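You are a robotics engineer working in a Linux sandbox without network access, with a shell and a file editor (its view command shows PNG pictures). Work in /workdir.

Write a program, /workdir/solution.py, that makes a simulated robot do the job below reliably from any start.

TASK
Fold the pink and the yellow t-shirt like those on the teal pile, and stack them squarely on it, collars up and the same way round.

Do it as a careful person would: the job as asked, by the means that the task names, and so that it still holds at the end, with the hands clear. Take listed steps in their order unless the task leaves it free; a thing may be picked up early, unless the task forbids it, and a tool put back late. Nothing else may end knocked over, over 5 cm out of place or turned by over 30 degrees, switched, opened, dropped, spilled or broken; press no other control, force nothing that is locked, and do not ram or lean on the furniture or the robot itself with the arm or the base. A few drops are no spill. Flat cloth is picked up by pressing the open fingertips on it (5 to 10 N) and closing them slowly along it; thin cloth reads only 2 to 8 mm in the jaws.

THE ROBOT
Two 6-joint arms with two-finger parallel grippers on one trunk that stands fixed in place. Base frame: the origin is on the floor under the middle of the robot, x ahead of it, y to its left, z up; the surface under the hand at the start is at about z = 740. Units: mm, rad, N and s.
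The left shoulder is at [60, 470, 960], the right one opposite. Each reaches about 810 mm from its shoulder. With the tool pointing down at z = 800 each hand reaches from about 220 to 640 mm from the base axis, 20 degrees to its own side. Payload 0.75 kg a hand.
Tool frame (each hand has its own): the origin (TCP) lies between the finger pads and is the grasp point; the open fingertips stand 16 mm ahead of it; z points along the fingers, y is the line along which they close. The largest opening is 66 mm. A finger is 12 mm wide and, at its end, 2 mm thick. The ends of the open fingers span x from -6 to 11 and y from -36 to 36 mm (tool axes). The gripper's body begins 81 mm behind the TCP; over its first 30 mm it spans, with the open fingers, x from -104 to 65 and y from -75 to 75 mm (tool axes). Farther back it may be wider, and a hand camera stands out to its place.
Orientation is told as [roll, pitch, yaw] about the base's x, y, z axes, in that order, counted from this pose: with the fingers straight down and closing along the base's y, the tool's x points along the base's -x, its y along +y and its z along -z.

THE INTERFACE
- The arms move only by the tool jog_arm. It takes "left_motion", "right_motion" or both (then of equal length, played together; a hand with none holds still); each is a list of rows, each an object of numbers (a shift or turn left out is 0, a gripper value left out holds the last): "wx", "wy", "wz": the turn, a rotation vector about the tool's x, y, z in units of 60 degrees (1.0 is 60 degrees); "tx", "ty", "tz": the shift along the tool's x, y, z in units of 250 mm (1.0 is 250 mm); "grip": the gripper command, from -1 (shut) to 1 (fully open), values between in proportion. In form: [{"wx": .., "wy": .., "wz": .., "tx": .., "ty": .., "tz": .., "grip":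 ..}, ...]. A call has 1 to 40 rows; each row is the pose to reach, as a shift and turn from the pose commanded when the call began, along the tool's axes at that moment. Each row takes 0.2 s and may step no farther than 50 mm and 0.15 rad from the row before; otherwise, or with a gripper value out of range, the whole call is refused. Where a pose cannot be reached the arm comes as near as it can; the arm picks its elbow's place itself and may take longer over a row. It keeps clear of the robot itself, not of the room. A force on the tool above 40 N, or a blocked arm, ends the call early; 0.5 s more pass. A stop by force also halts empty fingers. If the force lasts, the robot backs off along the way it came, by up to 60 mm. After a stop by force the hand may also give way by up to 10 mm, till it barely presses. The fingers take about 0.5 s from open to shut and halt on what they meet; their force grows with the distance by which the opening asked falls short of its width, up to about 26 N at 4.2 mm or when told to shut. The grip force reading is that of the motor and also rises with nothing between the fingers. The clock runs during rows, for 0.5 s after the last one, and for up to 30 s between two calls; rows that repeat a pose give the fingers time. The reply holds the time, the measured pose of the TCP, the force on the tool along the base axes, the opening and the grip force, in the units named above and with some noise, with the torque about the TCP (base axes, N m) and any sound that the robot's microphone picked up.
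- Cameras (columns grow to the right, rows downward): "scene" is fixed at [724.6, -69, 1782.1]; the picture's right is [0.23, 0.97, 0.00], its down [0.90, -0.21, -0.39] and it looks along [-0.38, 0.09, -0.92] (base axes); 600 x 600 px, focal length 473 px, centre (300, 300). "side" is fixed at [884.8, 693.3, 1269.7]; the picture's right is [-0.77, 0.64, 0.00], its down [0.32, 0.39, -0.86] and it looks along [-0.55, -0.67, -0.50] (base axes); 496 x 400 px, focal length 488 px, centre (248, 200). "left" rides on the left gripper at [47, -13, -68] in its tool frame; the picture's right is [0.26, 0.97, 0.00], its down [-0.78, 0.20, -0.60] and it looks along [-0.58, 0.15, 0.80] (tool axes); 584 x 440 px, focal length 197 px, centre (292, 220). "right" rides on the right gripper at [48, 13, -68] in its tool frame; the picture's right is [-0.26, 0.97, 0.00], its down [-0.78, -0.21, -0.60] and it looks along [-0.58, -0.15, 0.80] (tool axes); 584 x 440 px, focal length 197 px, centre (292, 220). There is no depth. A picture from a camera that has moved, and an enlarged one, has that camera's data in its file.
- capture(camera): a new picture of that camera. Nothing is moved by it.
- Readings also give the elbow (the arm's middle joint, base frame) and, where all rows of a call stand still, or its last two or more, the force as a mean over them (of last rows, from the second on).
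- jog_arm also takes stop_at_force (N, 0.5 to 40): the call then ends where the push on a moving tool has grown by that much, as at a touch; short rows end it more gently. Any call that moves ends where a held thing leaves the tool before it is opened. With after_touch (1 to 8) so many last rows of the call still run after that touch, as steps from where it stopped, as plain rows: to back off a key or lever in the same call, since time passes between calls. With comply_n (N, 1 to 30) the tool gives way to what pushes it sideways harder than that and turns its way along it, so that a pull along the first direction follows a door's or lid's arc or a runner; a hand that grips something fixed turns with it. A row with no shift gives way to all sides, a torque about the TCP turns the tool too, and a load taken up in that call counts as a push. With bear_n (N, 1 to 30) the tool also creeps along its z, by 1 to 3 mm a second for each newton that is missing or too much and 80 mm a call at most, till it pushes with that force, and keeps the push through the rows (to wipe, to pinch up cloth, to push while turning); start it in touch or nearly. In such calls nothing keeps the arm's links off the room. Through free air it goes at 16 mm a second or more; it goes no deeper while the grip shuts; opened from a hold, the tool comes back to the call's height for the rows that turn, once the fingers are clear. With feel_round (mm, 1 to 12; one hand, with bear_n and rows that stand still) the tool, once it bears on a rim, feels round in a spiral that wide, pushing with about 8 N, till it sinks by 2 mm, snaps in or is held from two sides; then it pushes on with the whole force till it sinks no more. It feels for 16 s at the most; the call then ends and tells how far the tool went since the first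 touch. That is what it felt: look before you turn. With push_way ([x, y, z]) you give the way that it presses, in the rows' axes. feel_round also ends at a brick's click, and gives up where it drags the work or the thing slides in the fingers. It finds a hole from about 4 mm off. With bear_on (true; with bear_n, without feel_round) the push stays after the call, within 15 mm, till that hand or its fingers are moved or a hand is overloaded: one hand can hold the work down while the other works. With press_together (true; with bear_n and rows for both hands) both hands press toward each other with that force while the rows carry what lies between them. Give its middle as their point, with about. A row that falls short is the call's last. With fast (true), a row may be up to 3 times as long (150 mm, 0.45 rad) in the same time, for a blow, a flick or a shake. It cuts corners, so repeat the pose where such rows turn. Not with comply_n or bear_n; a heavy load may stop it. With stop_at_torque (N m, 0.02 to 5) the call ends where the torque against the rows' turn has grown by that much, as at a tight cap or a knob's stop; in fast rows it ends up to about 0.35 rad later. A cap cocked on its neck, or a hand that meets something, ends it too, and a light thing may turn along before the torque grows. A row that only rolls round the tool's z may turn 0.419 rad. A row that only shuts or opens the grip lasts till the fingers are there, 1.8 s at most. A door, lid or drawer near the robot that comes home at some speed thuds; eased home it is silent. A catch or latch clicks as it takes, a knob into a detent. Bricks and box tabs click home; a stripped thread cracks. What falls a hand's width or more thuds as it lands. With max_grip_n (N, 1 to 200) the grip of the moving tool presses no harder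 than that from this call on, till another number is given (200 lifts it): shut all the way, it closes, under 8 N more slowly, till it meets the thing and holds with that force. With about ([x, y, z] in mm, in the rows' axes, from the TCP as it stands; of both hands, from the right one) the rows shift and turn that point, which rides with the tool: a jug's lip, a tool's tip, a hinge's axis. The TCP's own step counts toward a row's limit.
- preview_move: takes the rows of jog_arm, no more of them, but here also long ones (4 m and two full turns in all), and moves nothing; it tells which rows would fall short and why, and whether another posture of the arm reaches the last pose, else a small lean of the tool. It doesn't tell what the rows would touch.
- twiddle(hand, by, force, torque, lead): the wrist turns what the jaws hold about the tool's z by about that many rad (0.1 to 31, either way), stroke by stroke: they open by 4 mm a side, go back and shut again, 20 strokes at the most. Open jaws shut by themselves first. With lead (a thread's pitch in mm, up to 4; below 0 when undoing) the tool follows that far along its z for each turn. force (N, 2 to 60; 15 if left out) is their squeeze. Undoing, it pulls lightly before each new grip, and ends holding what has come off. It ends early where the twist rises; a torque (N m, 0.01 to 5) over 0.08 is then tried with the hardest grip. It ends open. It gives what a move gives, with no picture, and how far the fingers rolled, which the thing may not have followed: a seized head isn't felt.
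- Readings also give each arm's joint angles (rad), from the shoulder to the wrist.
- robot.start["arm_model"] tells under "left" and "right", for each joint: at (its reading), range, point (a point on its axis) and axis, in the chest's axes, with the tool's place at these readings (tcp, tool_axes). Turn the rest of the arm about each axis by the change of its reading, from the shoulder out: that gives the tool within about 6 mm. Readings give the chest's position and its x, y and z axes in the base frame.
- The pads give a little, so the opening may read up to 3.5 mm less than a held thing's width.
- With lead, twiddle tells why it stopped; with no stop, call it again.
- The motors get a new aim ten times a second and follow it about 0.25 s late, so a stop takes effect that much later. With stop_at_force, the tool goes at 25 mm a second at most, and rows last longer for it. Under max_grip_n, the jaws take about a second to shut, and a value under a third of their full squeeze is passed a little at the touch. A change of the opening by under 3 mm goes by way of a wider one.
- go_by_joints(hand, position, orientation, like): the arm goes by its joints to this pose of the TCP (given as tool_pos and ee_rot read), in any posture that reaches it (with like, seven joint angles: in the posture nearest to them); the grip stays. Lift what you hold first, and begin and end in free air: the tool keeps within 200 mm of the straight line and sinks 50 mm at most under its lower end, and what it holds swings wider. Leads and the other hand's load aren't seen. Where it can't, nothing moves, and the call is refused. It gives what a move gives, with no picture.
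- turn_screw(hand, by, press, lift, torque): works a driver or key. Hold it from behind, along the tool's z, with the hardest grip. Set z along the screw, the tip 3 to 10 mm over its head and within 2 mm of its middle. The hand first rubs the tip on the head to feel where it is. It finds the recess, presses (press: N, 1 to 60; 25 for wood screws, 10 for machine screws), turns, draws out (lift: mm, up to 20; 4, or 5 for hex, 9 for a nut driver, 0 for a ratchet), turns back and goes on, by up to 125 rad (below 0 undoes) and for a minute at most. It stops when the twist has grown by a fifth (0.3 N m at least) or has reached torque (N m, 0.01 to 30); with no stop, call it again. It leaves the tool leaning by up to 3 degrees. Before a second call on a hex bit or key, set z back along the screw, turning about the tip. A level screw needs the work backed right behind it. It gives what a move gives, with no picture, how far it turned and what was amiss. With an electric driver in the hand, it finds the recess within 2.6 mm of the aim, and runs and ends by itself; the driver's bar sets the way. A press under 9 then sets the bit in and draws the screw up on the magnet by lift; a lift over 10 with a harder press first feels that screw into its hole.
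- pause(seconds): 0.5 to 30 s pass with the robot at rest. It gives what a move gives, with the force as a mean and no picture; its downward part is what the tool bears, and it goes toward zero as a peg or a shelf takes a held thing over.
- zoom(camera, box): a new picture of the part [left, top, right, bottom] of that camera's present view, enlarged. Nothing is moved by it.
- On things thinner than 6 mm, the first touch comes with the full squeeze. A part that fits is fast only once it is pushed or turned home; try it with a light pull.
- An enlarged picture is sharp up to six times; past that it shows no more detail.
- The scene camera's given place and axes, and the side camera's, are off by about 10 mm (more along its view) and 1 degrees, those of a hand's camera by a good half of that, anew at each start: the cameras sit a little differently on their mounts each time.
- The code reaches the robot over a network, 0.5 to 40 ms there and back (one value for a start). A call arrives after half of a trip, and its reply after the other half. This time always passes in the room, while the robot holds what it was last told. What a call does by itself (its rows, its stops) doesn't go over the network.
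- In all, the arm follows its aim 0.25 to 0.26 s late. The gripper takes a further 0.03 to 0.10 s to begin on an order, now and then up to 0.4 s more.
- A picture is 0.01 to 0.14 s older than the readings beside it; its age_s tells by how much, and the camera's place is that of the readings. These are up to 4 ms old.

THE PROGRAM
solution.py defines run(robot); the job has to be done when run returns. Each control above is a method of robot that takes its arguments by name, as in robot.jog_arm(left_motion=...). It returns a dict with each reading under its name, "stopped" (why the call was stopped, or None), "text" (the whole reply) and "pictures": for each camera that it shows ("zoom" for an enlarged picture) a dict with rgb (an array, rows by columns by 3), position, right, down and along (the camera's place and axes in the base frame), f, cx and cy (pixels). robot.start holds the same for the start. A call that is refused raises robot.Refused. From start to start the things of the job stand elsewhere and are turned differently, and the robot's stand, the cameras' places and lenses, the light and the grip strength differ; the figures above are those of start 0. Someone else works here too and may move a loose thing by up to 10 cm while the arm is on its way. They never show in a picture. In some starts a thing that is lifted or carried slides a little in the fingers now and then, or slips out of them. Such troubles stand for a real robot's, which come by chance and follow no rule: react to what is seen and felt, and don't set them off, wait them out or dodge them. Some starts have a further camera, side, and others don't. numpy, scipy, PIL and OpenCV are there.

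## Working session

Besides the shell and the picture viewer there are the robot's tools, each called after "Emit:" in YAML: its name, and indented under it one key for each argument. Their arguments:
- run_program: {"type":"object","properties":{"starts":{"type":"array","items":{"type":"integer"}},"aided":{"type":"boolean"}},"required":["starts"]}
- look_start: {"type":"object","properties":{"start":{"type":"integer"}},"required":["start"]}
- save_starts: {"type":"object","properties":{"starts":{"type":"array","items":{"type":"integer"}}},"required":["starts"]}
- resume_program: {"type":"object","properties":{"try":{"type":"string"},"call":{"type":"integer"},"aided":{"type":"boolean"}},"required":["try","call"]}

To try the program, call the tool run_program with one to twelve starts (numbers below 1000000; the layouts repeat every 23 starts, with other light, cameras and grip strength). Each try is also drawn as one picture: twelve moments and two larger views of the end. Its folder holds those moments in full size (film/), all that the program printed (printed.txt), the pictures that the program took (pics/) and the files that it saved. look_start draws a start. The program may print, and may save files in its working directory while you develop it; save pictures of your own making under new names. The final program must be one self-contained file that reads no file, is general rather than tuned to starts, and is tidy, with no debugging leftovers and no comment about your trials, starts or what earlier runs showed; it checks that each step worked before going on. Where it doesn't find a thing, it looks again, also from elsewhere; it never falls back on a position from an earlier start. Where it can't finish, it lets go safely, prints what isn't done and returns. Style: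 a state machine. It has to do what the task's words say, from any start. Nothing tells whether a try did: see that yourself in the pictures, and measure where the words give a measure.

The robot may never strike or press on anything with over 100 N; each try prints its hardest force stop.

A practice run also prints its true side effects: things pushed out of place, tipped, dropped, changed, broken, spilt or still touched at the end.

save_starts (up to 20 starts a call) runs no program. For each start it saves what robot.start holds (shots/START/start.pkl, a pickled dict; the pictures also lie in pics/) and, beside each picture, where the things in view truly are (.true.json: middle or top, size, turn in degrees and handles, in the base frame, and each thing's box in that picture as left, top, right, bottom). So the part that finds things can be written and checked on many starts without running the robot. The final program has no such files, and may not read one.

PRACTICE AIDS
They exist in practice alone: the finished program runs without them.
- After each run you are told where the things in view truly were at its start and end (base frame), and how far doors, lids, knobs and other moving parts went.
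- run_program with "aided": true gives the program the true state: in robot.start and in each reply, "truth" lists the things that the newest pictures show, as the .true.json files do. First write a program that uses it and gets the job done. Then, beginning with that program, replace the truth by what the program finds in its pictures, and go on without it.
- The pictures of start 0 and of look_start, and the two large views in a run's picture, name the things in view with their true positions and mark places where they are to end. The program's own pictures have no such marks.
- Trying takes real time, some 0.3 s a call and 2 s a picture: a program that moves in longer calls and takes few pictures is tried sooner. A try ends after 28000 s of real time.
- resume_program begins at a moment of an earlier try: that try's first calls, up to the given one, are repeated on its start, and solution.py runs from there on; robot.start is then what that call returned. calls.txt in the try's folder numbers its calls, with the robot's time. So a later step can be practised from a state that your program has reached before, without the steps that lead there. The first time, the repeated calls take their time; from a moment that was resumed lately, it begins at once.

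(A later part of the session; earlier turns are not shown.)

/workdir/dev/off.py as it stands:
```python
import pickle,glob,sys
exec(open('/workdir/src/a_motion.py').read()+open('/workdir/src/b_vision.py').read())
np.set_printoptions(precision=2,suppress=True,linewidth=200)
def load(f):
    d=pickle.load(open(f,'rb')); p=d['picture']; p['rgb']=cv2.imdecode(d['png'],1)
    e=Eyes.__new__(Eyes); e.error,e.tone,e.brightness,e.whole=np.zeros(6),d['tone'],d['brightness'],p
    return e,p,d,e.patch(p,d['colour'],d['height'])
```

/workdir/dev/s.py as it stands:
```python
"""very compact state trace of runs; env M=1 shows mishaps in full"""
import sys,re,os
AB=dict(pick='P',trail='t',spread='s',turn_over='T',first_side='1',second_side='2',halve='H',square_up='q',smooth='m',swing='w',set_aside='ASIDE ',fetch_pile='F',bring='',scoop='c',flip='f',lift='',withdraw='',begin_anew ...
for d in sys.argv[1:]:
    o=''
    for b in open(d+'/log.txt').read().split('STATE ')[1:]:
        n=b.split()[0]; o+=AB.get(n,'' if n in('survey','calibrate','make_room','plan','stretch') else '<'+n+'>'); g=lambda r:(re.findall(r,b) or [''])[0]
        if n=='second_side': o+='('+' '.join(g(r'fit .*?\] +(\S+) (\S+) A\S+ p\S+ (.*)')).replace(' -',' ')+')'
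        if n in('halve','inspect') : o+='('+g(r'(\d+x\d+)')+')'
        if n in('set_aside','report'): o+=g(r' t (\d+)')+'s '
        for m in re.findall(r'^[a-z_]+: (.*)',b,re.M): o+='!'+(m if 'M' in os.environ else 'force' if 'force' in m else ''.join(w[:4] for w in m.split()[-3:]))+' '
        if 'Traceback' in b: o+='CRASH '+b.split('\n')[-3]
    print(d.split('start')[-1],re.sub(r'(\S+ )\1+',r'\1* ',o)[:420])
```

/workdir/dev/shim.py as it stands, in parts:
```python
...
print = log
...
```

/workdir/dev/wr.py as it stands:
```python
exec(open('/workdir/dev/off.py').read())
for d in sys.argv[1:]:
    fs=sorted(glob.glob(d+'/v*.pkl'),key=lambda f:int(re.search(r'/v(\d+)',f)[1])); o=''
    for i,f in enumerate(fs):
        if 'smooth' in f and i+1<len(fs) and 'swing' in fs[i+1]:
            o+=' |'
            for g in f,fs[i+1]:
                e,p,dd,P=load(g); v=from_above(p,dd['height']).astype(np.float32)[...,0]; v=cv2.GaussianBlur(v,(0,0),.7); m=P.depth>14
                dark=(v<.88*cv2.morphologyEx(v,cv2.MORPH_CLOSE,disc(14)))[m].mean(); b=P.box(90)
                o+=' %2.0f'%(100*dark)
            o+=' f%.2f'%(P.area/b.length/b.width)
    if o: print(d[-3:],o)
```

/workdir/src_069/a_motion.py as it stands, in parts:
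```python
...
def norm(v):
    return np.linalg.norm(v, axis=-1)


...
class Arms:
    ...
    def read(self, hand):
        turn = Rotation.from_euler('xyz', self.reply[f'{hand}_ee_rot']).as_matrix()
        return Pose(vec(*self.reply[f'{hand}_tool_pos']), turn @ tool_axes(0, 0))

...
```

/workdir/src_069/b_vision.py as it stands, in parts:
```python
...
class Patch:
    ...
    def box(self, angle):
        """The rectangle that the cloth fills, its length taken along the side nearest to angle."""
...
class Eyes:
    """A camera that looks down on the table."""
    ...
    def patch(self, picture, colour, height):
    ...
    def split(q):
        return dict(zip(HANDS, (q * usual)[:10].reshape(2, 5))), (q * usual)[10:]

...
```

```bash
cd /workdir && cat dev/shim.py dev/h2.py dev/b.sh dev/ed.py; ls runs | tail -30
```

```text
# ===== dev shim
import pickle, glob, time, traceback, functools
np.set_printoptions(precision=0, suppress=True, linewidth=200)
def log(*a):
    with open('log.txt', 'a') as f: f.write(' '.join(map(str, a)) + '\n')
class Proxy:
    def __init__(s, r): s.r, s.n, s.start, s.Refused, s.t, s.truth = r, 0, r.start, r.Refused, 0, None
    def __getattr__(s, k):
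        def f(**kw):
            o = getattr(s.r, k)(**kw); s.n += 1; s.t = o.get('t', s.t); s.truth = o.get('truth') or s.truth; return o
        return f
G = {'state': '', 'hist': [], 'k': 0}
def _wrap(cls, name, after):
    f = getattr(cls, name)
    @functools.wraps(f)
    def g(s, *a, **k):
        o = f(s, *a, **k); after(s, o, *a, **k); return o
    setattr(cls, name, g)
_move = Arms.move
def move(s, *legs):
    try: _move(s, *legs)
    finally:
        L = s.reply; ex = [l for l in L['text'].split('\n') if not l.startswith(('t:', 'left_', 'right_', 'chest')) and l and 'joints allow' not in l and 'stops so far' not in l]
        log(f"  mv#{s.robot.n} t{L['t']}", *[f"{h[0]}:{s.measured(h).tip-vec(0,0,740)} e{s.measured(h).tcp-s.aim[h].tcp} Fz{L[h+'_contact_force'][2]:.0f} w{L[h+'_gripper_width']}" for h in HANDS], L['stopped'] or '', (ex, [L[h+'_joint angles'] for h in HANDS]) if ex else '')
Arms.move = move
def _save(s, o, picture, colour, height):
    G['view'] = (picture, height, 0, o)
_wrap(Eyes, 'patch', _save)
def _look(s, o, colour, height=4.):
    if o is None: return
    G['k'] += 1; G['name'] = f"v{G['k']:02d}_{s.robot.n}_{G['state']}"; p, h, off, _ = G['view']
    G['im'] = from_above(p, h)[..., ::-1].copy(); G['mid'] = (o.outline.min(0) + o.outline.max(0)) / 2; _flush()
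    pickle.dump(dict(picture={k: v for k, v in p.items() if k != 'rgb'}, png=cv2.imencode('.png', p['rgb'])[1], height=h, offset=off, tone=s.tone, brightness=s.brightness, colour=colour), open(G['name'] + '.pkl', 'wb'))
def _flush():
    r, c = cells(G['mid']); im = np.pad(G['im'], ((170, 170), (170, 170), (0, 0)))
    cv2.imwrite(G['name'] + '.jpg', im[r:r + 340, c:c + 340].transpose(1, 0, 2)[::-1, ::-1])
def _px(p): return tuple(int(v) for v in cells(p)[::-1])
def _poly(P): cv2.polylines(G['im'], [np.array([_px(p) for p in P])], True, (255, 0, 0), 1); _flush()
_wrap(Eyes, 'look', _look)
def _fs(s, o, *a):
    log('  fit', o[0].point(213, 0), f'{o[0].angle:.0f}', '/'.join('%.0f' % (100 * v) for v in o[1]), f'A{s.area/1000:.0f} p{s.print_share(o[0], (75, 215), (-25, 60)):.2f}', *[round(s.extent(o[0], 1, d)[0]) for d in (70, 220, 380)])
    if min(o[1][:2]) > .4:
        for l in SIDE_LINES: cv2.polylines(G['im'], [np.array([_px(p) for p in o[0].point(*l.T)])], False, (255, 0, 0), 1)
    _flush()
_wrap(Patch, 'far_side', _fs)
def _bx(s, o, a):
    log('  box', o.frame.origin, f'{o.frame.angle:.0f} {o.length:.0f}x{o.width:.0f} ext', np.ptp(o.frame.local(s.outline), axis=0)); _poly([o.frame.point(i * o.length / 2, j * o.width / 2) for i, j in ((1, 1), (1, -1), (-1, -1), (-1, 1))])
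_wrap(Patch, 'box', _bx)
_wrap(Patch, 'top_of_pile', lambda s, o, *a: o and (log('  pile', o.origin, round(o.angle, 1)), _poly([o.point(i * 106, j * 90) for i, j in ((1, 1), (1, -1), (-1, -1), (-1, 1))])))
_pinch = Job.pinch
def pinch(s, patch, wishes, *a, **k):
    for w in wishes.values(): cv2.circle(G['im'], _px(w[0]), 4, (255, 0, 0), -1)
    _flush(); log('  pinch', {h: w[0] for h, w in wishes.items()}); return _pinch(s, patch, wishes, *a, **k)
Job.pinch = pinch
def _state(name):
    f = getattr(Job, name)
    @functools.wraps(f)
    def g(s):
        r = s.arms.robot; G['state'] = name; log(f'STATE {name} call {r.n} t {r.t}' + (f' span {s.shirt.span:.0f}' if name in ('walk','spread') else f' edge {s.edge:.0f}' if name=='make_room' else ''))
        d = {k: v for k, v in vars(s).items() if k not in ('arms', 'eyes')}
        G['hist'].append(dict(n=r.n, t=s.arms.reply['t'], k=G['k'], state=name, job=enc(d), aim=enc(s.arms.aim), sent=enc(s.arms.sent), offsets=s.arms.offsets, eyes={k: v for k, v in vars(s.eyes).items() if k not in ('robot', 'whole')}, pos=[s.arms.reply[h + '_tool_pos'] for h in HANDS]))
        pickle.dump(G['hist'], open('state.pkl', 'wb'))
        if STOP(s, name): return None
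        return f(s)
    setattr(Job, name, g)
def enc(o):
    if isinstance(o, Shirt): return ('@Shirt', enc(vars(o)))
    if isinstance(o, (Pose, Frame, Box, Layer)): return ('@' + type(o).__name__, [enc(v) for v in o])
    if type(o) is dict: return {k: enc(v) for k, v in o.items()}
    return [enc(v) for v in o] if type(o) is list else o
def dec(o):
    if type(o) is tuple and isinstance(o[0], str) and o[0][0] == '@':
        if o[0] != '@Shirt': return globals()[o[0][1:]](*dec(o[1]))
        s = Shirt(''); vars(s).update(dec(o[1])); return s
    if type(o) is dict: return {k: dec(v) for k, v in o.items()}
    return [dec(v) for v in o] if type(o) is list else o
STOP = lambda job, name: False
SETUP = lambda job: None
def run(robot):
    try:
        for n, f in list(vars(Job).items()):
            if callable(f) and not hasattr(f, '__wrapped__') and f.__code__.co_argcount == 1 and n not in ('put_down', 'turn_back_overhang', 'see_pile') and not n.startswith('_'): _state(n)
        r = Proxy(robot); resumed = 'left_tool_pos' not in r.start or r.start['t'] > 1
        if resumed: r.start = {**robot.pause(seconds=.5), 'pictures': robot.capture(camera='scene')['pictures']}
        job = Job(r); state = 'survey'
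        if resumed:
            H = [h for f in sorted(glob.glob('/workdir/runs/*/state.pkl')) for h in pickle.load(open(f, 'rb'))]
            h = min(H, key=lambda h: round(abs(h['t'] + .6 - r.start['t']) + norm(np.array(h['pos']) - [r.start[k + '_tool_pos'] for k in HANDS]).sum(), 1))
            vars(job).update(dec(h['job'])); job.arms.aim = dec(h['aim']); job.arms.sent = dec(h['sent']); job.arms.offsets = h['offsets']; vars(job.eyes).update(h['eyes']); state = h['state']; r.n = h['n'] + 2; G['k'] = h['k']
        job.run(getattr(job, SETUP(job) or state)); log('END', r.t)
    except Exception as e:
        log(traceback.format_exc())
print = log
_fe = fit_errors
def fit_errors(S, T):
    pickle.dump(([(h, tuple(q), {k: v for k, v in p.items() if k != 'rgb'}, u) for h, q, p, u in S], [(h, tuple(q)) for h, q in T]), open('cal.pkl', 'wb'))
    o, e = _fe(S, T); f = lambda a: ','.join('%.1f' % v for v in a); g = lambda a: ','.join('%.0f' % v for v in a)
    log('  cal', f(o[LEFT]), f(o[RIGHT]), f(e))
    log('  res', g(norm(pixel(remounted(p, e), with_joints_turned(h, q, o[h]).tip) - u) * 900 / p['f'] for h, q, p, u in S), g(with_joints_turned(h, q, o[h]).lowest - 740 for h, q in T))
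    return o, e

def side(job, P, size=420):
    r = job.arms.robot
    if 'side' not in G:
        try: G['side'] = r.capture(camera='side')['pictures']['side']
        except Exception: G['side'] = None
    p = G['side']
    if p is None: return
    u, v = pixel(p, vec(*P)); H, W = p['rgb'].shape[:2]; k = min(size / 2 * p['f'] / norm(vec(*P) - p['position']), H / 2); u = np.clip(u, k, W - k); v = np.clip(v, k, H - k)
    im = r.zoom(camera='side', box=[int(u - k), int(v - k), int(u + k), int(v + k)])['pictures']['zoom']['rgb']; G['k'] += 1
    cv2.imwrite(f"v{G['k']:02d}_{r.n}_side{G['state']}.jpg", cv2.resize(im[..., ::-1], (340, 340), interpolation=cv2.INTER_AREA))
def truth(job, tag):
    T = job.arms.robot.truth or []
    T = T.get('things', T) if isinstance(T, dict) else T
    log('  true', tag, *[t['name'].replace('folded ', '')[0] + str(vec(*t['centre']) - [0, 0, 740]) + (f"top{t['top_z']-740:.0f}" if 'neck' in t else '') for t in T if 'shirt' in t['name'] and ('teal' in t['name'] or t['centre'][2] > 775)])
def final_view(job):
    r = job.arms.robot; xy = job.home - 230 * toward(radial(RIGHT, job.home))
    job.arms.move(Leg({RIGHT: at(RIGHT, xy, 300)}, OPEN, step=120), rest(2))
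    p = r.capture(camera='right')['pictures']['right']; truth(job, 'end'); P = vec(*job.home, 800)
    u, v = pixel(p, P); H, W = p['rgb'].shape[:2]; k = 190 * p['f'] / norm(P - p['position']); u = np.clip(u, k, W - k); v = np.clip(v, k, H - k)
    im = r.zoom(camera='right', box=[int(u - k), int(v - k), int(u + k), int(v + k)])['pictures']['zoom']['rgb']; G['k'] += 1
    cv2.imwrite(f"v{G['k']:02d}_{r.n}_final.jpg", cv2.resize(im[..., ::-1], (340, 340), interpolation=cv2.INTER_AREA))
_wrap(Patch, 'print_share', lambda s, o, f, a, b: a[0] < 0 and log(f'  print {o:.2f}'))
def STOP(job,name):
    if name=='lift': side(job,(*job.ready_place,780))
    if name=='inspect': side(job,(*job.pile.origin,790),330); truth(job,'')
    if name=='report' and job.home is not None:
        try: final_view(job)
        except Mishap: pass
    return job.arms.robot.t>(380 if name=='pick' else 430 if name in('trail','stretch') else 560)
#!/bin/bash
# build dev solution: src + shim + stdin
cd /workdir; cat src/a_motion.py src/b_vision.py src/c_job.py dev/shim.py - > solution.py; python3 -m py_compile solution.py
import re
def sub(f,a,b):
    p='/workdir/src/'+{'a':'a_motion','b':'b_vision','c':'c_job'}[f]+'.py'; s=open(p).read(); assert s.count(a)==1,(s.count(a),a); open(p,'w').write(s.replace(a,b))
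def fn(f,name,new):
    """replace a whole def (method or function)"""
    p='/workdir/src/'+{'a':'a_motion','b':'b_vision','c':'c_job'}[f]+'.py'; s=open(p).read()
    m=re.search(r'^( *)def '+name+r'\(.*\n(?:(?:\1 +.*)?\n)*',s,re.M); old=m[0].rstrip('\n')
    open(p,'w').write(s.replace(old,new.strip('\n'),1) if new else s.replace(old+'\n\n','',1))
063_start142
063_start144
064_start1
065_start145
065_start146
065_start147
065_start148
065_start149
065_start150
065_start155
065_start156
065_start158
065_start161
065_start164
065_start165
066_start146
067_start146
068_start146
069_start151
069_start152
069_start157
069_start162
069_start163
069_start166
069_start167
069_start170
069_start179
069_start181
069_start187
069_start188
```

```bash
cd /workdir && python3 dev/s.py runs/069* 2>&1 | cut -c1-900; cat dev/g.py dev/b.py
```

```text
151 PtssTsT12(-92 100/97 82 96 92)qH(412x169)mmwwASIDE 180s PtsssT12(87 100/99 67 92 88)qH(408x177)mmwwFwcfI(191x209)wcfI(196x180)REND427s 
152 PtssTsT12(-92 100/96 92 102 98)qH(416x171)mmmwwASIDE 196s PtsssT12(90 100/98 76 99 91)qH(418x174)mmmmwwFwcfI(207x186)wcfI(190x188)REND496s 
157 PtssTsT12(-91 100/98 77 99 99)qH(401x164)mmwwASIDE 182s PtsssT12(89 100/98 76 98 88)qH(400x169)mmmwwFwcfI(224x197)wcfI(192x178)REND462s 
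162 PtsssTsT12(-91 100/96 82 95 95)qH(411x174)mmwwASIDE 199s PtsssT12(90 100/95 81 99 86)qH(403x173)mmwwFwcfI(194x192)wcf!outofreac I(204x180)REND468s 
163 PtssTsT12(-93 100/100 85 95 95)qH(413x170)mmmwwASIDE 204s PtssTsTsT12(88 100/100 80 96 90)qH(417x169)mmwwFwcfI(189x207)wcfI(184x204)REND474s 
166 PtsssTsT12(-92 100/93 77 87 90)qH(405x164)mmwwASIDE 196s Ptss!catctheclot tssT12(89 99/100 75 93 93)qH(413x164)mmwwFwcfI(193x197)wcfI(201x179)REND488s 
167 PtssTsT12(-88 100/100 75 89 89)qH(405x179)mmmwwASIDE 196s P!catctheclot tstssT12(87 100/100 75 96 94)qH(406x174)mmmwwFwcfI(205x202)wwcfI(189x226)REND493s 
170 PtssTsT12(-93 100/98 78 91 96)qH(408x166)mmwwASIDE 182s PtsssT12(90 100/99 70 90 96)qH(407x170)mmmw ANEW Pt!outofreac * PtssssT
179 PtsssTsT12(-90 100/100 77 96 99)qH(409x169)mmwwASIDE 191s PtsssT12(89 99/100 89 105 89)qH(420x160)mmwwFwcf!outofreac I(194x168)wcf!outofreac I(201x187)REND481s 
181 PtsssTsT12(-87 100/97 51 82 94)qH(411x168)mmmmw!themeasone w ANEW P!catctheclot * PEND367s 
187 PtsssTsT12(-88 100/92 80 92 90)qH(414x174)mmwwASIDE 213s PtssssT12(93 100/99 * 109 101)qH(411x177)mmwwFwcf!outofreac I(183x184)wc!force * cfI(175x194)REND546s 
188 PtsssTsT12(-89 100/100 63 87 95)qH(410x162)mmwwASIDE 199s PtsssT12(87 100/97 81 84 82)qH(393x169)mmmm ANEW Pt!thelefthand tssT
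"""g.py W COLS dirs... : tiles v*.jpg (env F regex filter, N max per dir, C crop px, ROW=1 one row per dir)"""
import sys,glob,os,re,cv2,numpy as np
w,cols=int(sys.argv[1]),int(sys.argv[2]); ims=[]; E=os.environ; c=int(E.get('C',0))
for d in sys.argv[3:]:
    fs=[f for f in sorted(glob.glob(d+'/v*.jpg')) if re.search(E.get('F','.'),os.path.basename(f))]
    n=int(E.get('N',99)); fs=fs[int(E.get('K',0)):]; fs=fs[:n] if n>0 else fs[n:]
    for f in fs:
        im=cv2.imread(f); im=cv2.resize(im[c:340-c,c:340-c],(w,w),interpolation=cv2.INTER_AREA if w<340-2*c else cv2.INTER_CUBIC)
        cv2.putText(im,d.split('start')[-1]+' '+os.path.basename(f)[4:-4],(2,12),0,.42,(0,0,200),1); ims.append(im)
    if 'N' in E: ims+=[np.zeros((w,w,3),np.uint8)]*(abs(n)-len(fs))
ims+=[np.zeros((w,w,3),np.uint8)]*(-len(ims)%cols)
cv2.imwrite('/workdir/view/t.png',np.vstack([np.hstack(ims[i:i+cols]) for i in range(0,len(ims),cols)]))
"""b.py RUNDIR STATE N [maxlines]: print the Nth block of a state"""
import sys,re
B=[b for b in open(sys.argv[1]+'/log.txt').read().split('STATE ') if b.startswith(sys.argv[2]+' ')]
for n in sys.argv[3].split(','):
    for l in B[int(n)].strip().split('\n')[:int(sys.argv[4]) if len(sys.argv)>4 else 99]:
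        l=re.sub(r'(\d)\.(?=[ \],])',r'\1',l); l=re.sub(r' +',' ',l).replace('[ ','['); l=re.sub(r'mv#(\d+) t\S+',r'\1',l); l=re.sub(r'\(the readings.*|; the commanded.*','',l).replace('the force on the tool passed its limit at','F'); print(l[:230])
```

```bash
cd /workdir && rm -f view/t.png && F='smooth|swing' N=-10 C=50 python3 dev/g.py 170 10 runs/069_start{157,170,181,188,152,167} && for s in 157 170 181 188; do echo == $s; grep -E "STATE (halve|smooth|swing|set_aside)|box" runs/069_start$s/log.txt | tail -22 | tr '\n' ' ' | sed 's/STATE/\n/g' | cut -c1-150; done
```

```text
== 157
  box [454. 158.] 181 202x162 ext [218. 176.] 
 set_aside call 153 t 182.5   box [476. -14.] 90 399x169 ext [421. 188.] 
 halve call 228 t 288.7   box [476. -14.] 450 400x169 ext [421. 188.] 
 smooth call 239 t 303.0   box [481. -50.] 269 209x181 ext [230. 203.] 
 smooth call 248 t 317.4   box [476. -56.] 269 214x182 ext [236. 195.] 
 smooth call 257 t 333.7 
 swing call 259 t 333.7   box [ 453. -165.] 301 192x204 ext [207. 222.] 
 swing call 264 t 343.2   box [445. 171.] 173 198x198 ext [212. 218.] 
 swing call 283 t 357.1   box [445. 171.] 173 198x198 ext [212. 219.]   box [445. 172.] -7 198x198 ext [212. 219.]   box [ 417. -191.] 3 224x197 ext [
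 swing call 324 t 405.4   box [447. 165.] 181 202x166 ext [216. 177.]   box [447. 165.] 1 202x166 ext [216. 177.]   box [ 422. -179.] 5 192x178 ext [2
== 170
  box [462.  -1.] 88 408x166 ext [422. 175.] 
 halve call 124 t 144.6   box [462.  -1.] 268 408x166 ext [422. 175.] 
 smooth call 136 t 160.0   box [452.  38.] 86 187x176 ext [205. 192.] 
 smooth call 147 t 175.1 
 swing call 149 t 175.1   box [447.  60.] 90 216x175 ext [229. 185.] 
 swing call 154 t 182.3   box [439. 169.] 177 211x181 ext [226. 195.] 
 set_aside call 156 t 182.3   box [447. -20.] 92 407x170 ext [431. 182.] 
 halve call 230 t 285.6   box [447. -20.] 452 407x170 ext [431. 183.] 
 smooth call 241 t 299.8   box [446. -70.] 271 221x164 ext [244. 178.] 
 smooth call 250 t 314.7   box [ 421. -228.] 234 218x170 ext [237. 178.] 
 smooth call 259 t 331.5 
 swing call 261 t 331.5   box [ 389. -222.] 290 178x186 ext [193. 201.] 
== 181
  box [552.  65.] 92 411x168 ext [426. 185.] 
 halve call 131 t 163.7   box [552.  65.] 273 411x168 ext [425. 185.] 
 smooth call 142 t 178.5   box [553.  33.] 86 197x166 ext [216. 183.] 
 smooth call 151 t 193.5   box [592. 244.] 88 196x184 ext [223. 203.] 
 smooth call 160 t 209.4   box [579. 469.] 104 192x187 ext [215. 210.] 
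 smooth call 169 t 225.7 
 swing call 171 t 225.7   box [540. 651.] 96 190x188 ext [215. 205.] 
 swing call 177 t 236.7   box [399.  64.] 134 100x135 ext [117. 154.] 
== 188
  box [548.  60.] 90 410x162 ext [424. 170.] 
 halve call 130 t 164.7   box [548.  60.] 270 410x162 ext [424. 170.] 
 smooth call 141 t 178.9   box [557.  37.] 90 185x169 ext [206. 176.] 
 smooth call 150 t 192.6 
 swing call 152 t 192.6   box [557.  61.] 89 210x165 ext [223. 177.] 
 swing call 157 t 199.1   box [533.  90.] 182 203x162 ext [213. 178.] 
 set_aside call 159 t 199.1   box [568. -60.] 86 394x164 ext [414. 175.] 
 halve call 238 t 315.3   box [568. -69.] 448 393x169 ext [411. 181.] 
 smooth call 249 t 329.1   box [562. -20.] 284 217x187 ext [242. 202.] 
 smooth call 258 t 344.2   box [ 573. -132.] 244 225x199 ext [257. 217.] 
 smooth call 267 t 360.9   box [ 537. -139.] 224 230x201 ext [262. 218.] 
 smooth call 276 t 377.7 
```

View /workdir/view/t.png

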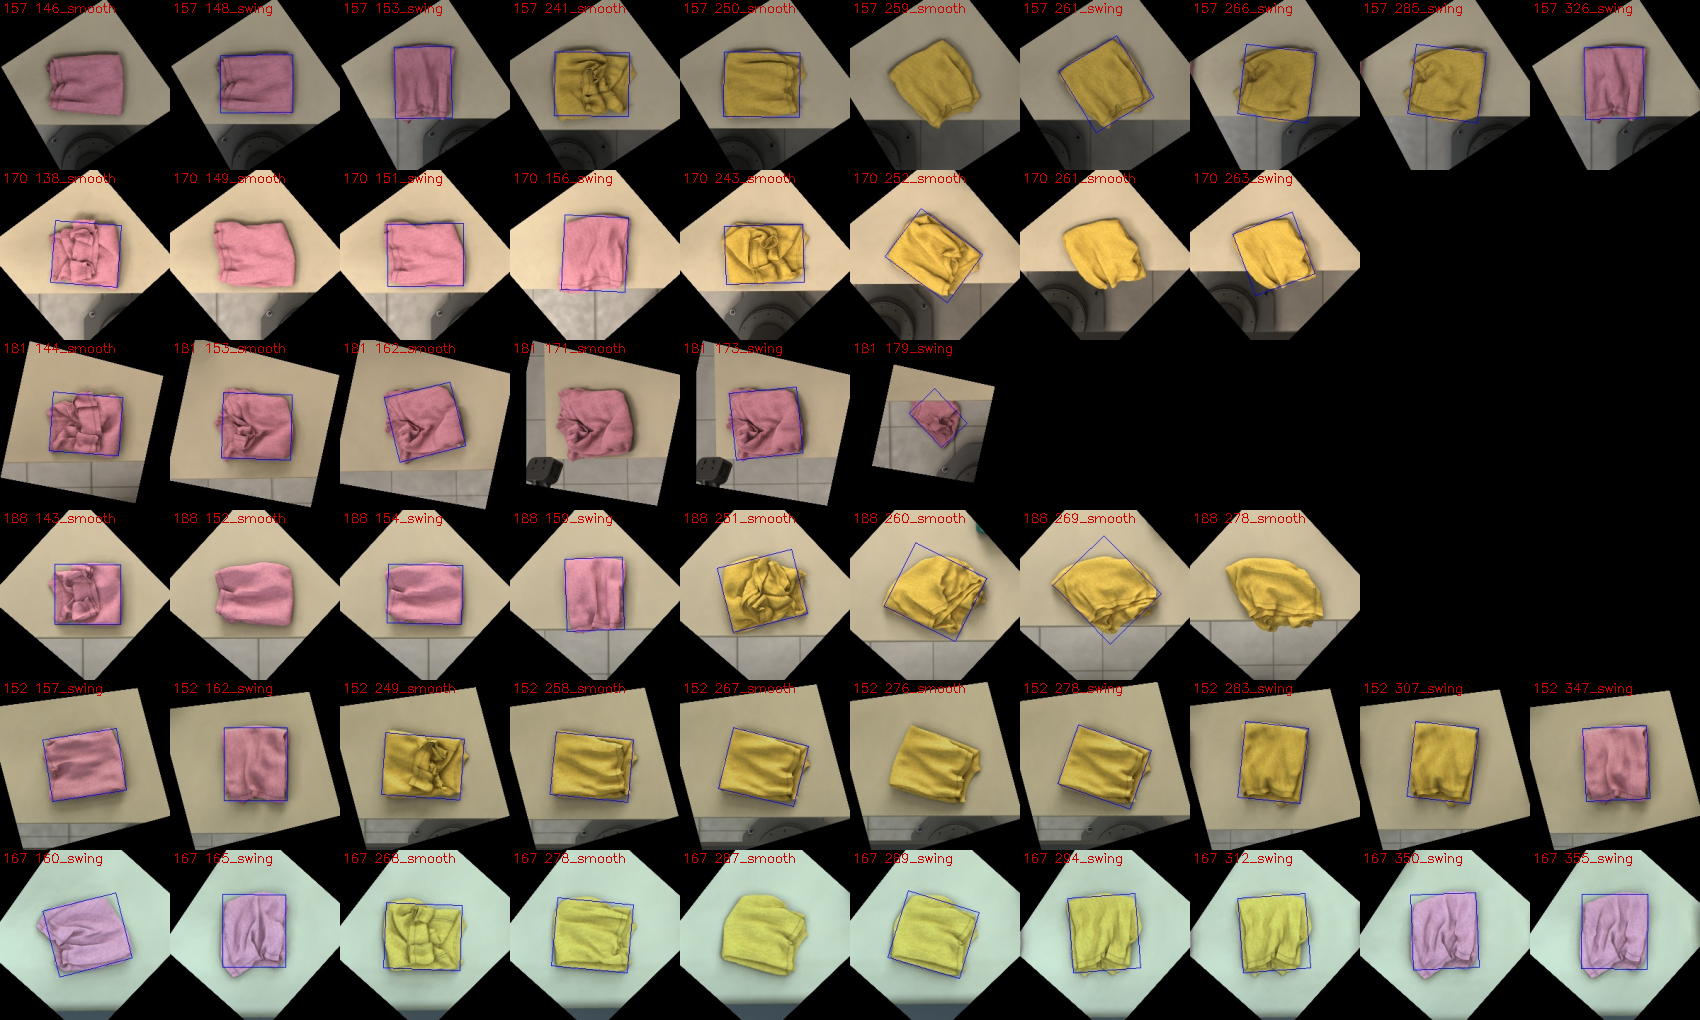

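```bash
cd /workdir && python3 dev/b.py runs/069_start157 smooth 2,3; python3 dev/b.py runs/069_start170 smooth 2;  python3 dev/b.py runs/069_start181 smooth 0; python3 dev/b.py runs/069_start188 smooth 0; python3 dev/wr.py runs/069* 2>&1 | tail -14 | cut -c1-200
```

```text
smooth call 239 t 303.0
 box [481 -50] 269 209x181 ext [230 203]
 242 l:[484 24 13] e[0 -2 7] Fz6 w65.8 r:[482 -27 28] e[-1 -3 1] Fz6 w66.3 
 243 l:[485 25 86] e[2 -2 -10] Fz-7 w65.8 r:[479 -201 99] e[-2 2 -6] Fz-5 w66.3 
 244 l:[458 25 13] e[2 -1 7] Fz7 w43.3 r:[425 -27 29] e[-3 -4 2] Fz4 w43.0 
 245 l:[456 28 87] e[0 1 -9] Fz-6 w43.3 r:[425 -199 103] e[-0 4 -2] Fz-5 w43.0 
 246 l:[508 24 11] e[-3 -2 5] Fz7 w43.3 r:[536 -27 29] e[-2 -2 2] Fz5 w43.0 
 247 l:[510 24 87] e[-1 -2 -9] Fz-5 w43.3 r:[534 -200 97] e[-2 4 -8] Fz-5 w43.0 
 248 l:[326 475 235] e[-3 -4 -10] Fz-4 w43.3 r:[327 -473 244] e[-4 6 -1] Fz-1 w43.0
smooth call 248 t 317.4
 box [476 -56] 269 214x182 ext [236 195]
 251 l:[479 27 13] e[0 -3 7] Fz7 w65.7 r:[477 3 32] e[-2 -1 4] Fz4 w66.1 
 252 l:[479 29 89] e[0 -2 -7] Fz-5 w65.7 r:[476 -210 101] e[-1 3 -5] Fz-5 w66.1 
 253 l:[452 29 14] e[1 -2 8] Fz8 w42.9 r:[422 2 32] e[-1 -2 4] Fz6 w43.1 
 254 l:[451 30 87] e[0 -1 -9] Fz-6 w42.7 r:[421 -208 105] e[0 3 -1] Fz-6 w43.1 
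 255 l:[504 27 11] e[-2 -4 5] Fz5 w42.7 r:[533 2 29] e[0 -1 1] Fz5 w43.1 
 256 l:[503 29 84] e[-3 -1 -12] Fz-6 w42.7 r:[529 -208 102] e[-2 5 -4] Fz-5 w43.1 
 257 l:[330 473 236] e[-0 -7 -9] Fz-4 w42.7 r:[328 -478 237] e[-2 2 -8] Fz-4 w43.1
smooth call 241 t 299.8
 box [446 -70] 271 221x164 ext [244 178]
 244 l:[438 12 14] e[-6 -1 8] Fz14 w65.9 r:[442 -41 19] e[-5 -4 -8] Fz7 w65.8 
 245 l:[437 17 73] e[-7 3 -23] Fz-5 w65.9 r:[448 -228 92] e[-3 1 -12] Fz-5 w65.9 
 246 l:[415 11 12] e[-2 -1 6] Fz14 w43.1 r:[391 -45 20] e[-1 -6 -7] Fz6 w42.8 
 247 l:[412 17 71] e[-5 4 -24] Fz-6 w43.1 r:[392 -229 91] e[-5 1 -13] Fz-5 w42.8 
 248 l:[470 17 8] e[-2 3 2] Fz17 w43.4 r:[499 -41 19] e[-2 -5 -8] Fz5 w42.8 
 249 l:[470 20 74] e[-2 5 -21] Fz-6 w43.0 r:[501 -225 88] e[-5 2 -17] Fz-5 w42.8 
 250 l:[324 480 231] e[-5 -0 -14] Fz-4 w43.0 r:[322 -477 238] e[-7 3 -7] Fz-5 w42.8
smooth call 142 t 178.5
 box [553 33] 86 197x166 ext [216 183]
 145 l:[557 17 30] e[3 3 3] Fz4 w65.9 r:[554 -37 14] e[5 0 8] Fz9 w65.8 
 146 l:[567 178 97] e[0 -2 -7] Fz-4 w65.9 r:[549 -38 84] e[0 -1 -12] Fz-6 w65.8 
 147 l:[613 11 32] e[3 1 3] Fz1 w43.0 r:[574 -34 12] e[-2 5 6] Fz8 w42.8 
 148 l:[619 172 88] e[-2 -3 -17] Fz-6 w43.0 r:[574 -36 82] e[-2 3 -14] Fz-6 w42.8 
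 149 l:[500 18 28] e[0 -0 1] Fz5 w43.0 r:[519 -34 8] e[-2 1 2] Fz6 w42.8 
 150 l:[513 180 99] e[1 -4 -6] Fz-5 w43.0 r:[519 -33 85] e[-2 2 -11] Fz-5 w42.8 
 151 l:[330 476 242] e[0 -3 -3] Fz-3 w43.0 r:[332 -483 240] e[2 -3 -5] Fz-4 w42.8
smooth call 141 t 178.9
 box [557 37] 90 185x169 ext [206 176]
 144 l:[557 24 28] e[-1 1 1] Fz4 w65.6 r:[555 -23 15] e[-2 6 9] Fz9 w65.8 
 145 l:[557 173 95] e[-2 -5 -9] Fz-4 w65.6 r:[552 -24 80] e[-6 5 -16] Fz-6 w65.9 
 146 l:[616 21 34] e[3 -2 6] Fz4 w42.7 r:[583 -22 15] e[-3 6 9] Fz9 w42.6 
 147 l:[612 176 92] e[-1 -1 -13] Fz-4 w42.7 r:[577 -26 77] e[-7 2 -18] Fz-5 w43.3 
 148 l:[501 25 27] e[-2 3 -0] Fz4 w42.7 r:[528 -25 15] e[-2 3 9] Fz8 w43.2 
 149 l:[503 175 98] e[-0 -2 -7] Fz-5 w42.7 r:[524 -25 81] e[-6 3 -15] Fz-6 w42.9 
 150 l:[330 476 241] e[0 -3 -4] Fz-4 w42.7 r:[328 -474 237] e[-2 6 -8] Fz-1 w42.9
151  | 14 13 f1.01 |  5  5 f0.99
152  | 16 15 f1.01 | 27 27 f1.01
157  | 13 13 f1.01 |  8  8 f0.99
162  | 15 15 f1.01 | 13 14 f1.01
163  | 17 17 f1.01 | 14 14 f1.00
166  |  5  4 f1.01 | 10 10 f1.01
167  | 16 17 f0.99 | 12 11 f1.00
170  |  8  8 f0.99 |  5  6 f0.96
179  |  2  2 f1.01 | 13 13 f1.01
181  | 25 25 f1.02
187  |  9  9 f1.00 |  5  5 f1.00
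188  | 10 10 f1.00
```

```bash
cd /workdir && cat dev/wr.py; cat > dev/r1.py <<'E'
"""tiles of the package after the first round of strokes, with crease value"""
import sys,glob,pickle,cv2,numpy as np,re
exec(open('src/a_motion.py').read()+open('src/b_vision.py').read())
ims=[]
for d in sys.argv[1:]:
    fs=sorted(glob.glob(d+'/v*.pkl'),key=lambda f:int(re.search(r'/v(\d+)',f)[1])); k=0
    for f in fs:
        k=k+1 if 'smooth' in f else 0
        if k==2:
            D=pickle.load(open(f,'rb')); p={**D['picture'],'rgb':cv2.imdecode(D['png'],1)}
            e=Eyes(None,'scene',None); e.tone,e.brightness=D['tone'],D['brightness']; P=e.patch(p,D['colour'],D['height']); b=P.box(90)
            im=cv2.resize(cv2.imread(f[:-3]+'jpg')[85:255,85:255],(200,200),interpolation=cv2.INTER_CUBIC)
            cv2.putText(im,f"{d.split('start')[-1]} c{100*P.creases:.0f} {b.length:.0f}x{b.width:.0f}",(2,14),0,.5,(0,0,200),1); ims.append((P.creases,im))
ims=[i for _,i in sorted(ims,key=lambda t:t[0])]; cols=9
ims+=[np.zeros((200,200,3),np.uint8)]*(-len(ims)%cols)
cv2.imwrite('view/t.png',np.vstack([np.hstack(ims[i:i+cols]) for i in range(0,len(ims),cols)]))
E
rm -f view/t.png; python3 dev/r1.py runs/069* runs/065*
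```

```text
exec(open('/workdir/dev/off.py').read())
for d in sys.argv[1:]:
    fs=sorted(glob.glob(d+'/v*.pkl'),key=lambda f:int(re.search(r'/v(\d+)',f)[1])); o=''
    for i,f in enumerate(fs):
        if 'smooth' in f and i+1<len(fs) and 'swing' in fs[i+1]:
            o+=' |'
            for g in f,fs[i+1]:
                e,p,dd,P=load(g); v=from_above(p,dd['height']).astype(np.float32)[...,0]; v=cv2.GaussianBlur(v,(0,0),.7); m=P.depth>14
                dark=(v<.88*cv2.morphologyEx(v,cv2.MORPH_CLOSE,disc(14)))[m].mean(); b=P.box(90)
                o+=' %2.0f'%(100*dark)
            o+=' f%.2f'%(P.area/b.length/b.width)
    if o: print(d[-3:],o)
```

View /workdir/view/t.png

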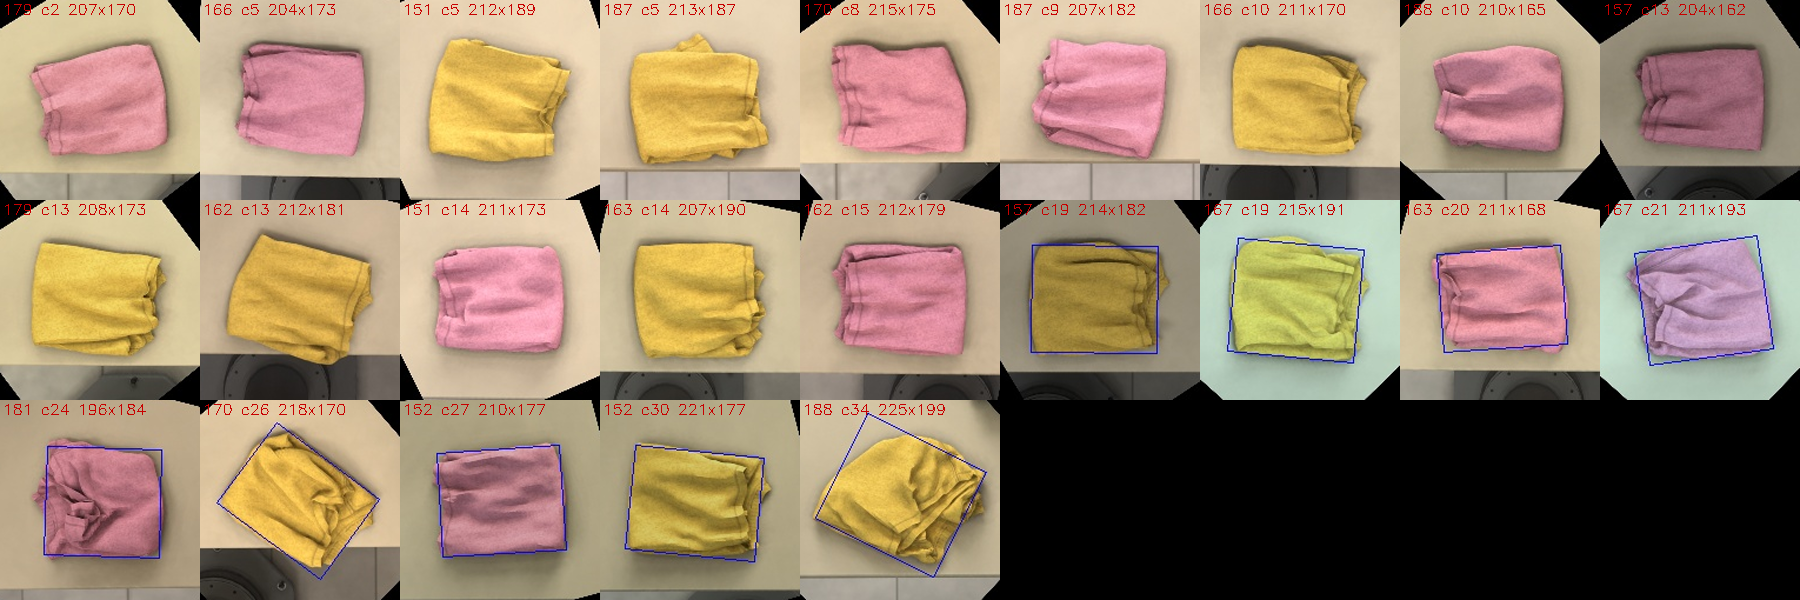

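```bash
cd /workdir && cat > dev/r2.py <<'E'
"""crease value and shift of the package over the rounds of strokes"""
import sys,glob,pickle,cv2,numpy as np,re
exec(open('src/a_motion.py').read()+open('src/b_vision.py').read())
for d in sys.argv[1:]:
    fs=sorted(glob.glob(d+'/v*.pkl'),key=lambda f:int(re.search(r'/v(\d+)',f)[1])); k=0; o=''
    for f in fs:
        k=k+1 if 'smooth' in f else 0
        if k:
            D=pickle.load(open(f,'rb')); p={**D['picture'],'rgb':cv2.imdecode(D['png'],1)}
            e=Eyes(None,'scene',None); e.tone,e.brightness=D['tone'],D['brightness']; P=e.patch(p,D['colour'],D['height']); b=P.box(90)
            o+=(' | ' if k==1 else f' >{norm(P.middle-m):.0f}mm>')+f' c{100*P.creases:.0f} L{b.length:.0f}'; m=P.middle
    print(d.split('start')[-1],o)
E
python3 dev/r2.py runs/069*; python3 dev/b.py runs/069_start188 halve 1; python3 dev/b.py runs/069_start188 smooth 2;  python3 dev/b.py runs/069_start181 halve 0
```

```text
151  |  c30 L201 >7mm> c14 L211 |  c33 L206 >12mm> c5 L212
152  |  c40 L199 >9mm> c27 L210 >9mm> c16 L210 |  c35 L222 >7mm> c30 L221 >15mm> c26 L218 >8mm> c27 L218
157  |  c37 L198 >11mm> c13 L204 |  c39 L209 >9mm> c19 L214 >112mm> c8 L192
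162  |  c32 L208 >4mm> c15 L212 |  c32 L209 >20mm> c13 L212
163  |  c36 L194 >21mm> c20 L211 >15mm> c17 L211 |  c32 L199 >16mm> c14 L207
166  |  c39 L199 >7mm> c5 L204 |  c32 L206 >9mm> c10 L211
167  |  c33 L207 >22mm> c21 L211 >17mm> c16 L212 |  c32 L216 >13mm> c19 L215 >19mm> c12 L210
170  |  c29 L187 >26mm> c8 L215 |  c37 L221 >163mm> c26 L218 >32mm> c5 L178
179  |  c31 L202 >8mm> c2 L207 |  c33 L207 >9mm> c13 L208
181  |  c40 L197 >222mm> c24 L196 >225mm> c24 L192 >185mm> c25 L190
187  |  c38 L195 >13mm> c9 L207 |  c30 L191 >16mm> c5 L213
188  |  c29 L185 >24mm> c10 L210 |  c46 L217 >120mm> c34 L225 >36mm> c25 L230 >21mm> c30 L220
halve call 238 t 315.3
 box [568 -69] 448 393x169 ext [411 181]
 pinch {'left': array([648, 104]), 'right': array([508, 116])}
 241 l:[650 102 50] e[0 3 1] Fz3 w42.6 r:[504 112 49] e[-3 1 -1] Fz7 w42.8 
 243 l:[647 93 8] e[8 -9 23] Fz8 w3.4 r:[511 108 9] e[8 7 22] Fz6 w2.4 
 244 l:[647 169 214] e[-0 -2 -21] Fz-5 w3.4 r:[520 180 209] e[4 -2 -29] Fz-6 w2.3 
 247 l:[624 -18 18] e[4 6 -11] Fz-8 w3.3 r:[506 -25 19] e[-4 4 -9] Fz-6 w2.3 
 248 l:[620 -20 109] e[1 4 -21] Fz-5 w0.3 r:[502 -27 114] e[-8 1 -15] Fz-7 w0.1 
 249 l:[330 479 249] e[-0 -1 4] Fz2 w0.3 r:[329 -477 240] e[-0 3 -5] Fz-5 w0.1
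smooth call 249 t 329.1
 box [562 -20] 284 217x187 ext [242 202]
 252 l:[546 60 14] e[3 2 8] Fz8 w65.8 r:[555 11 29] e[-3 1 2] Fz5 w66.0 
 253 l:[542 60 86] e[-0 1 -10] Fz-6 w65.8 r:[597 -167 91] e[-7 4 -14] Fz-5 w66.0 
 254 l:[517 51 15] e[1 -1 8] Fz9 w43.1 r:[503 -1 31] e[-2 3 4] Fz4 w42.9 
 255 l:[518 53 88] e[2 1 -8] Fz-5 w42.6 r:[542 -182 92] e[-9 2 -12] Fz-5 w42.9 
 256 l:[568 63 9] e[-1 -2 3] Fz8 w42.6 r:[610 25 36] e[-3 3 8] Fz3 w42.9 
 257 l:[567 65 79] e[-2 -1 -16] Fz-5 w42.6 r:[649 -156 86] e[-8 2 -19] Fz-5 w42.9 
 258 l:[330 480 244] e[-0 0 -1] Fz2 w42.6 r:[328 -478 237] e[-2 2 -8] Fz2 w42.9
halve call 131 t 163.7
 box [552 65] 273 411x168 ext [425 185]
 pinch {'left': array([488, -132]), 'right': array([634, -112])}
 134 l:[492 -114 49] e[0 8 -1] Fz6 w42.6 r:[638 -105 55] e[5 1 7] Fz4 w42.8 
 136 l:[498 -121 9] e[13 -2 22] Fz12 w6.5 r:[628 -99 7] e[10 13 29] Fz14 w3.6 
 137 l:[501 -185 205] e[4 0 -32] Fz-5 w6.1 r:[633 -167 216] e[-0 3 -19] Fz-6 w3.6 
 140 l:[489 14 22] e[1 -4 -6] Fz-5 w6.0 r:[620 30 37] e[3 3 8] Fz4 w3.6 
 141 l:[484 19 113] e[-4 1 -16] Fz-6 w0.2 r:[616 25 111] e[-1 -1 -19] Fz-5 w0.2 
 142 l:[332 476 246] e[2 -4 1] Fz-6 w0.2 r:[333 -477 237] e[3 3 -8] Fz2 w0.2
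```

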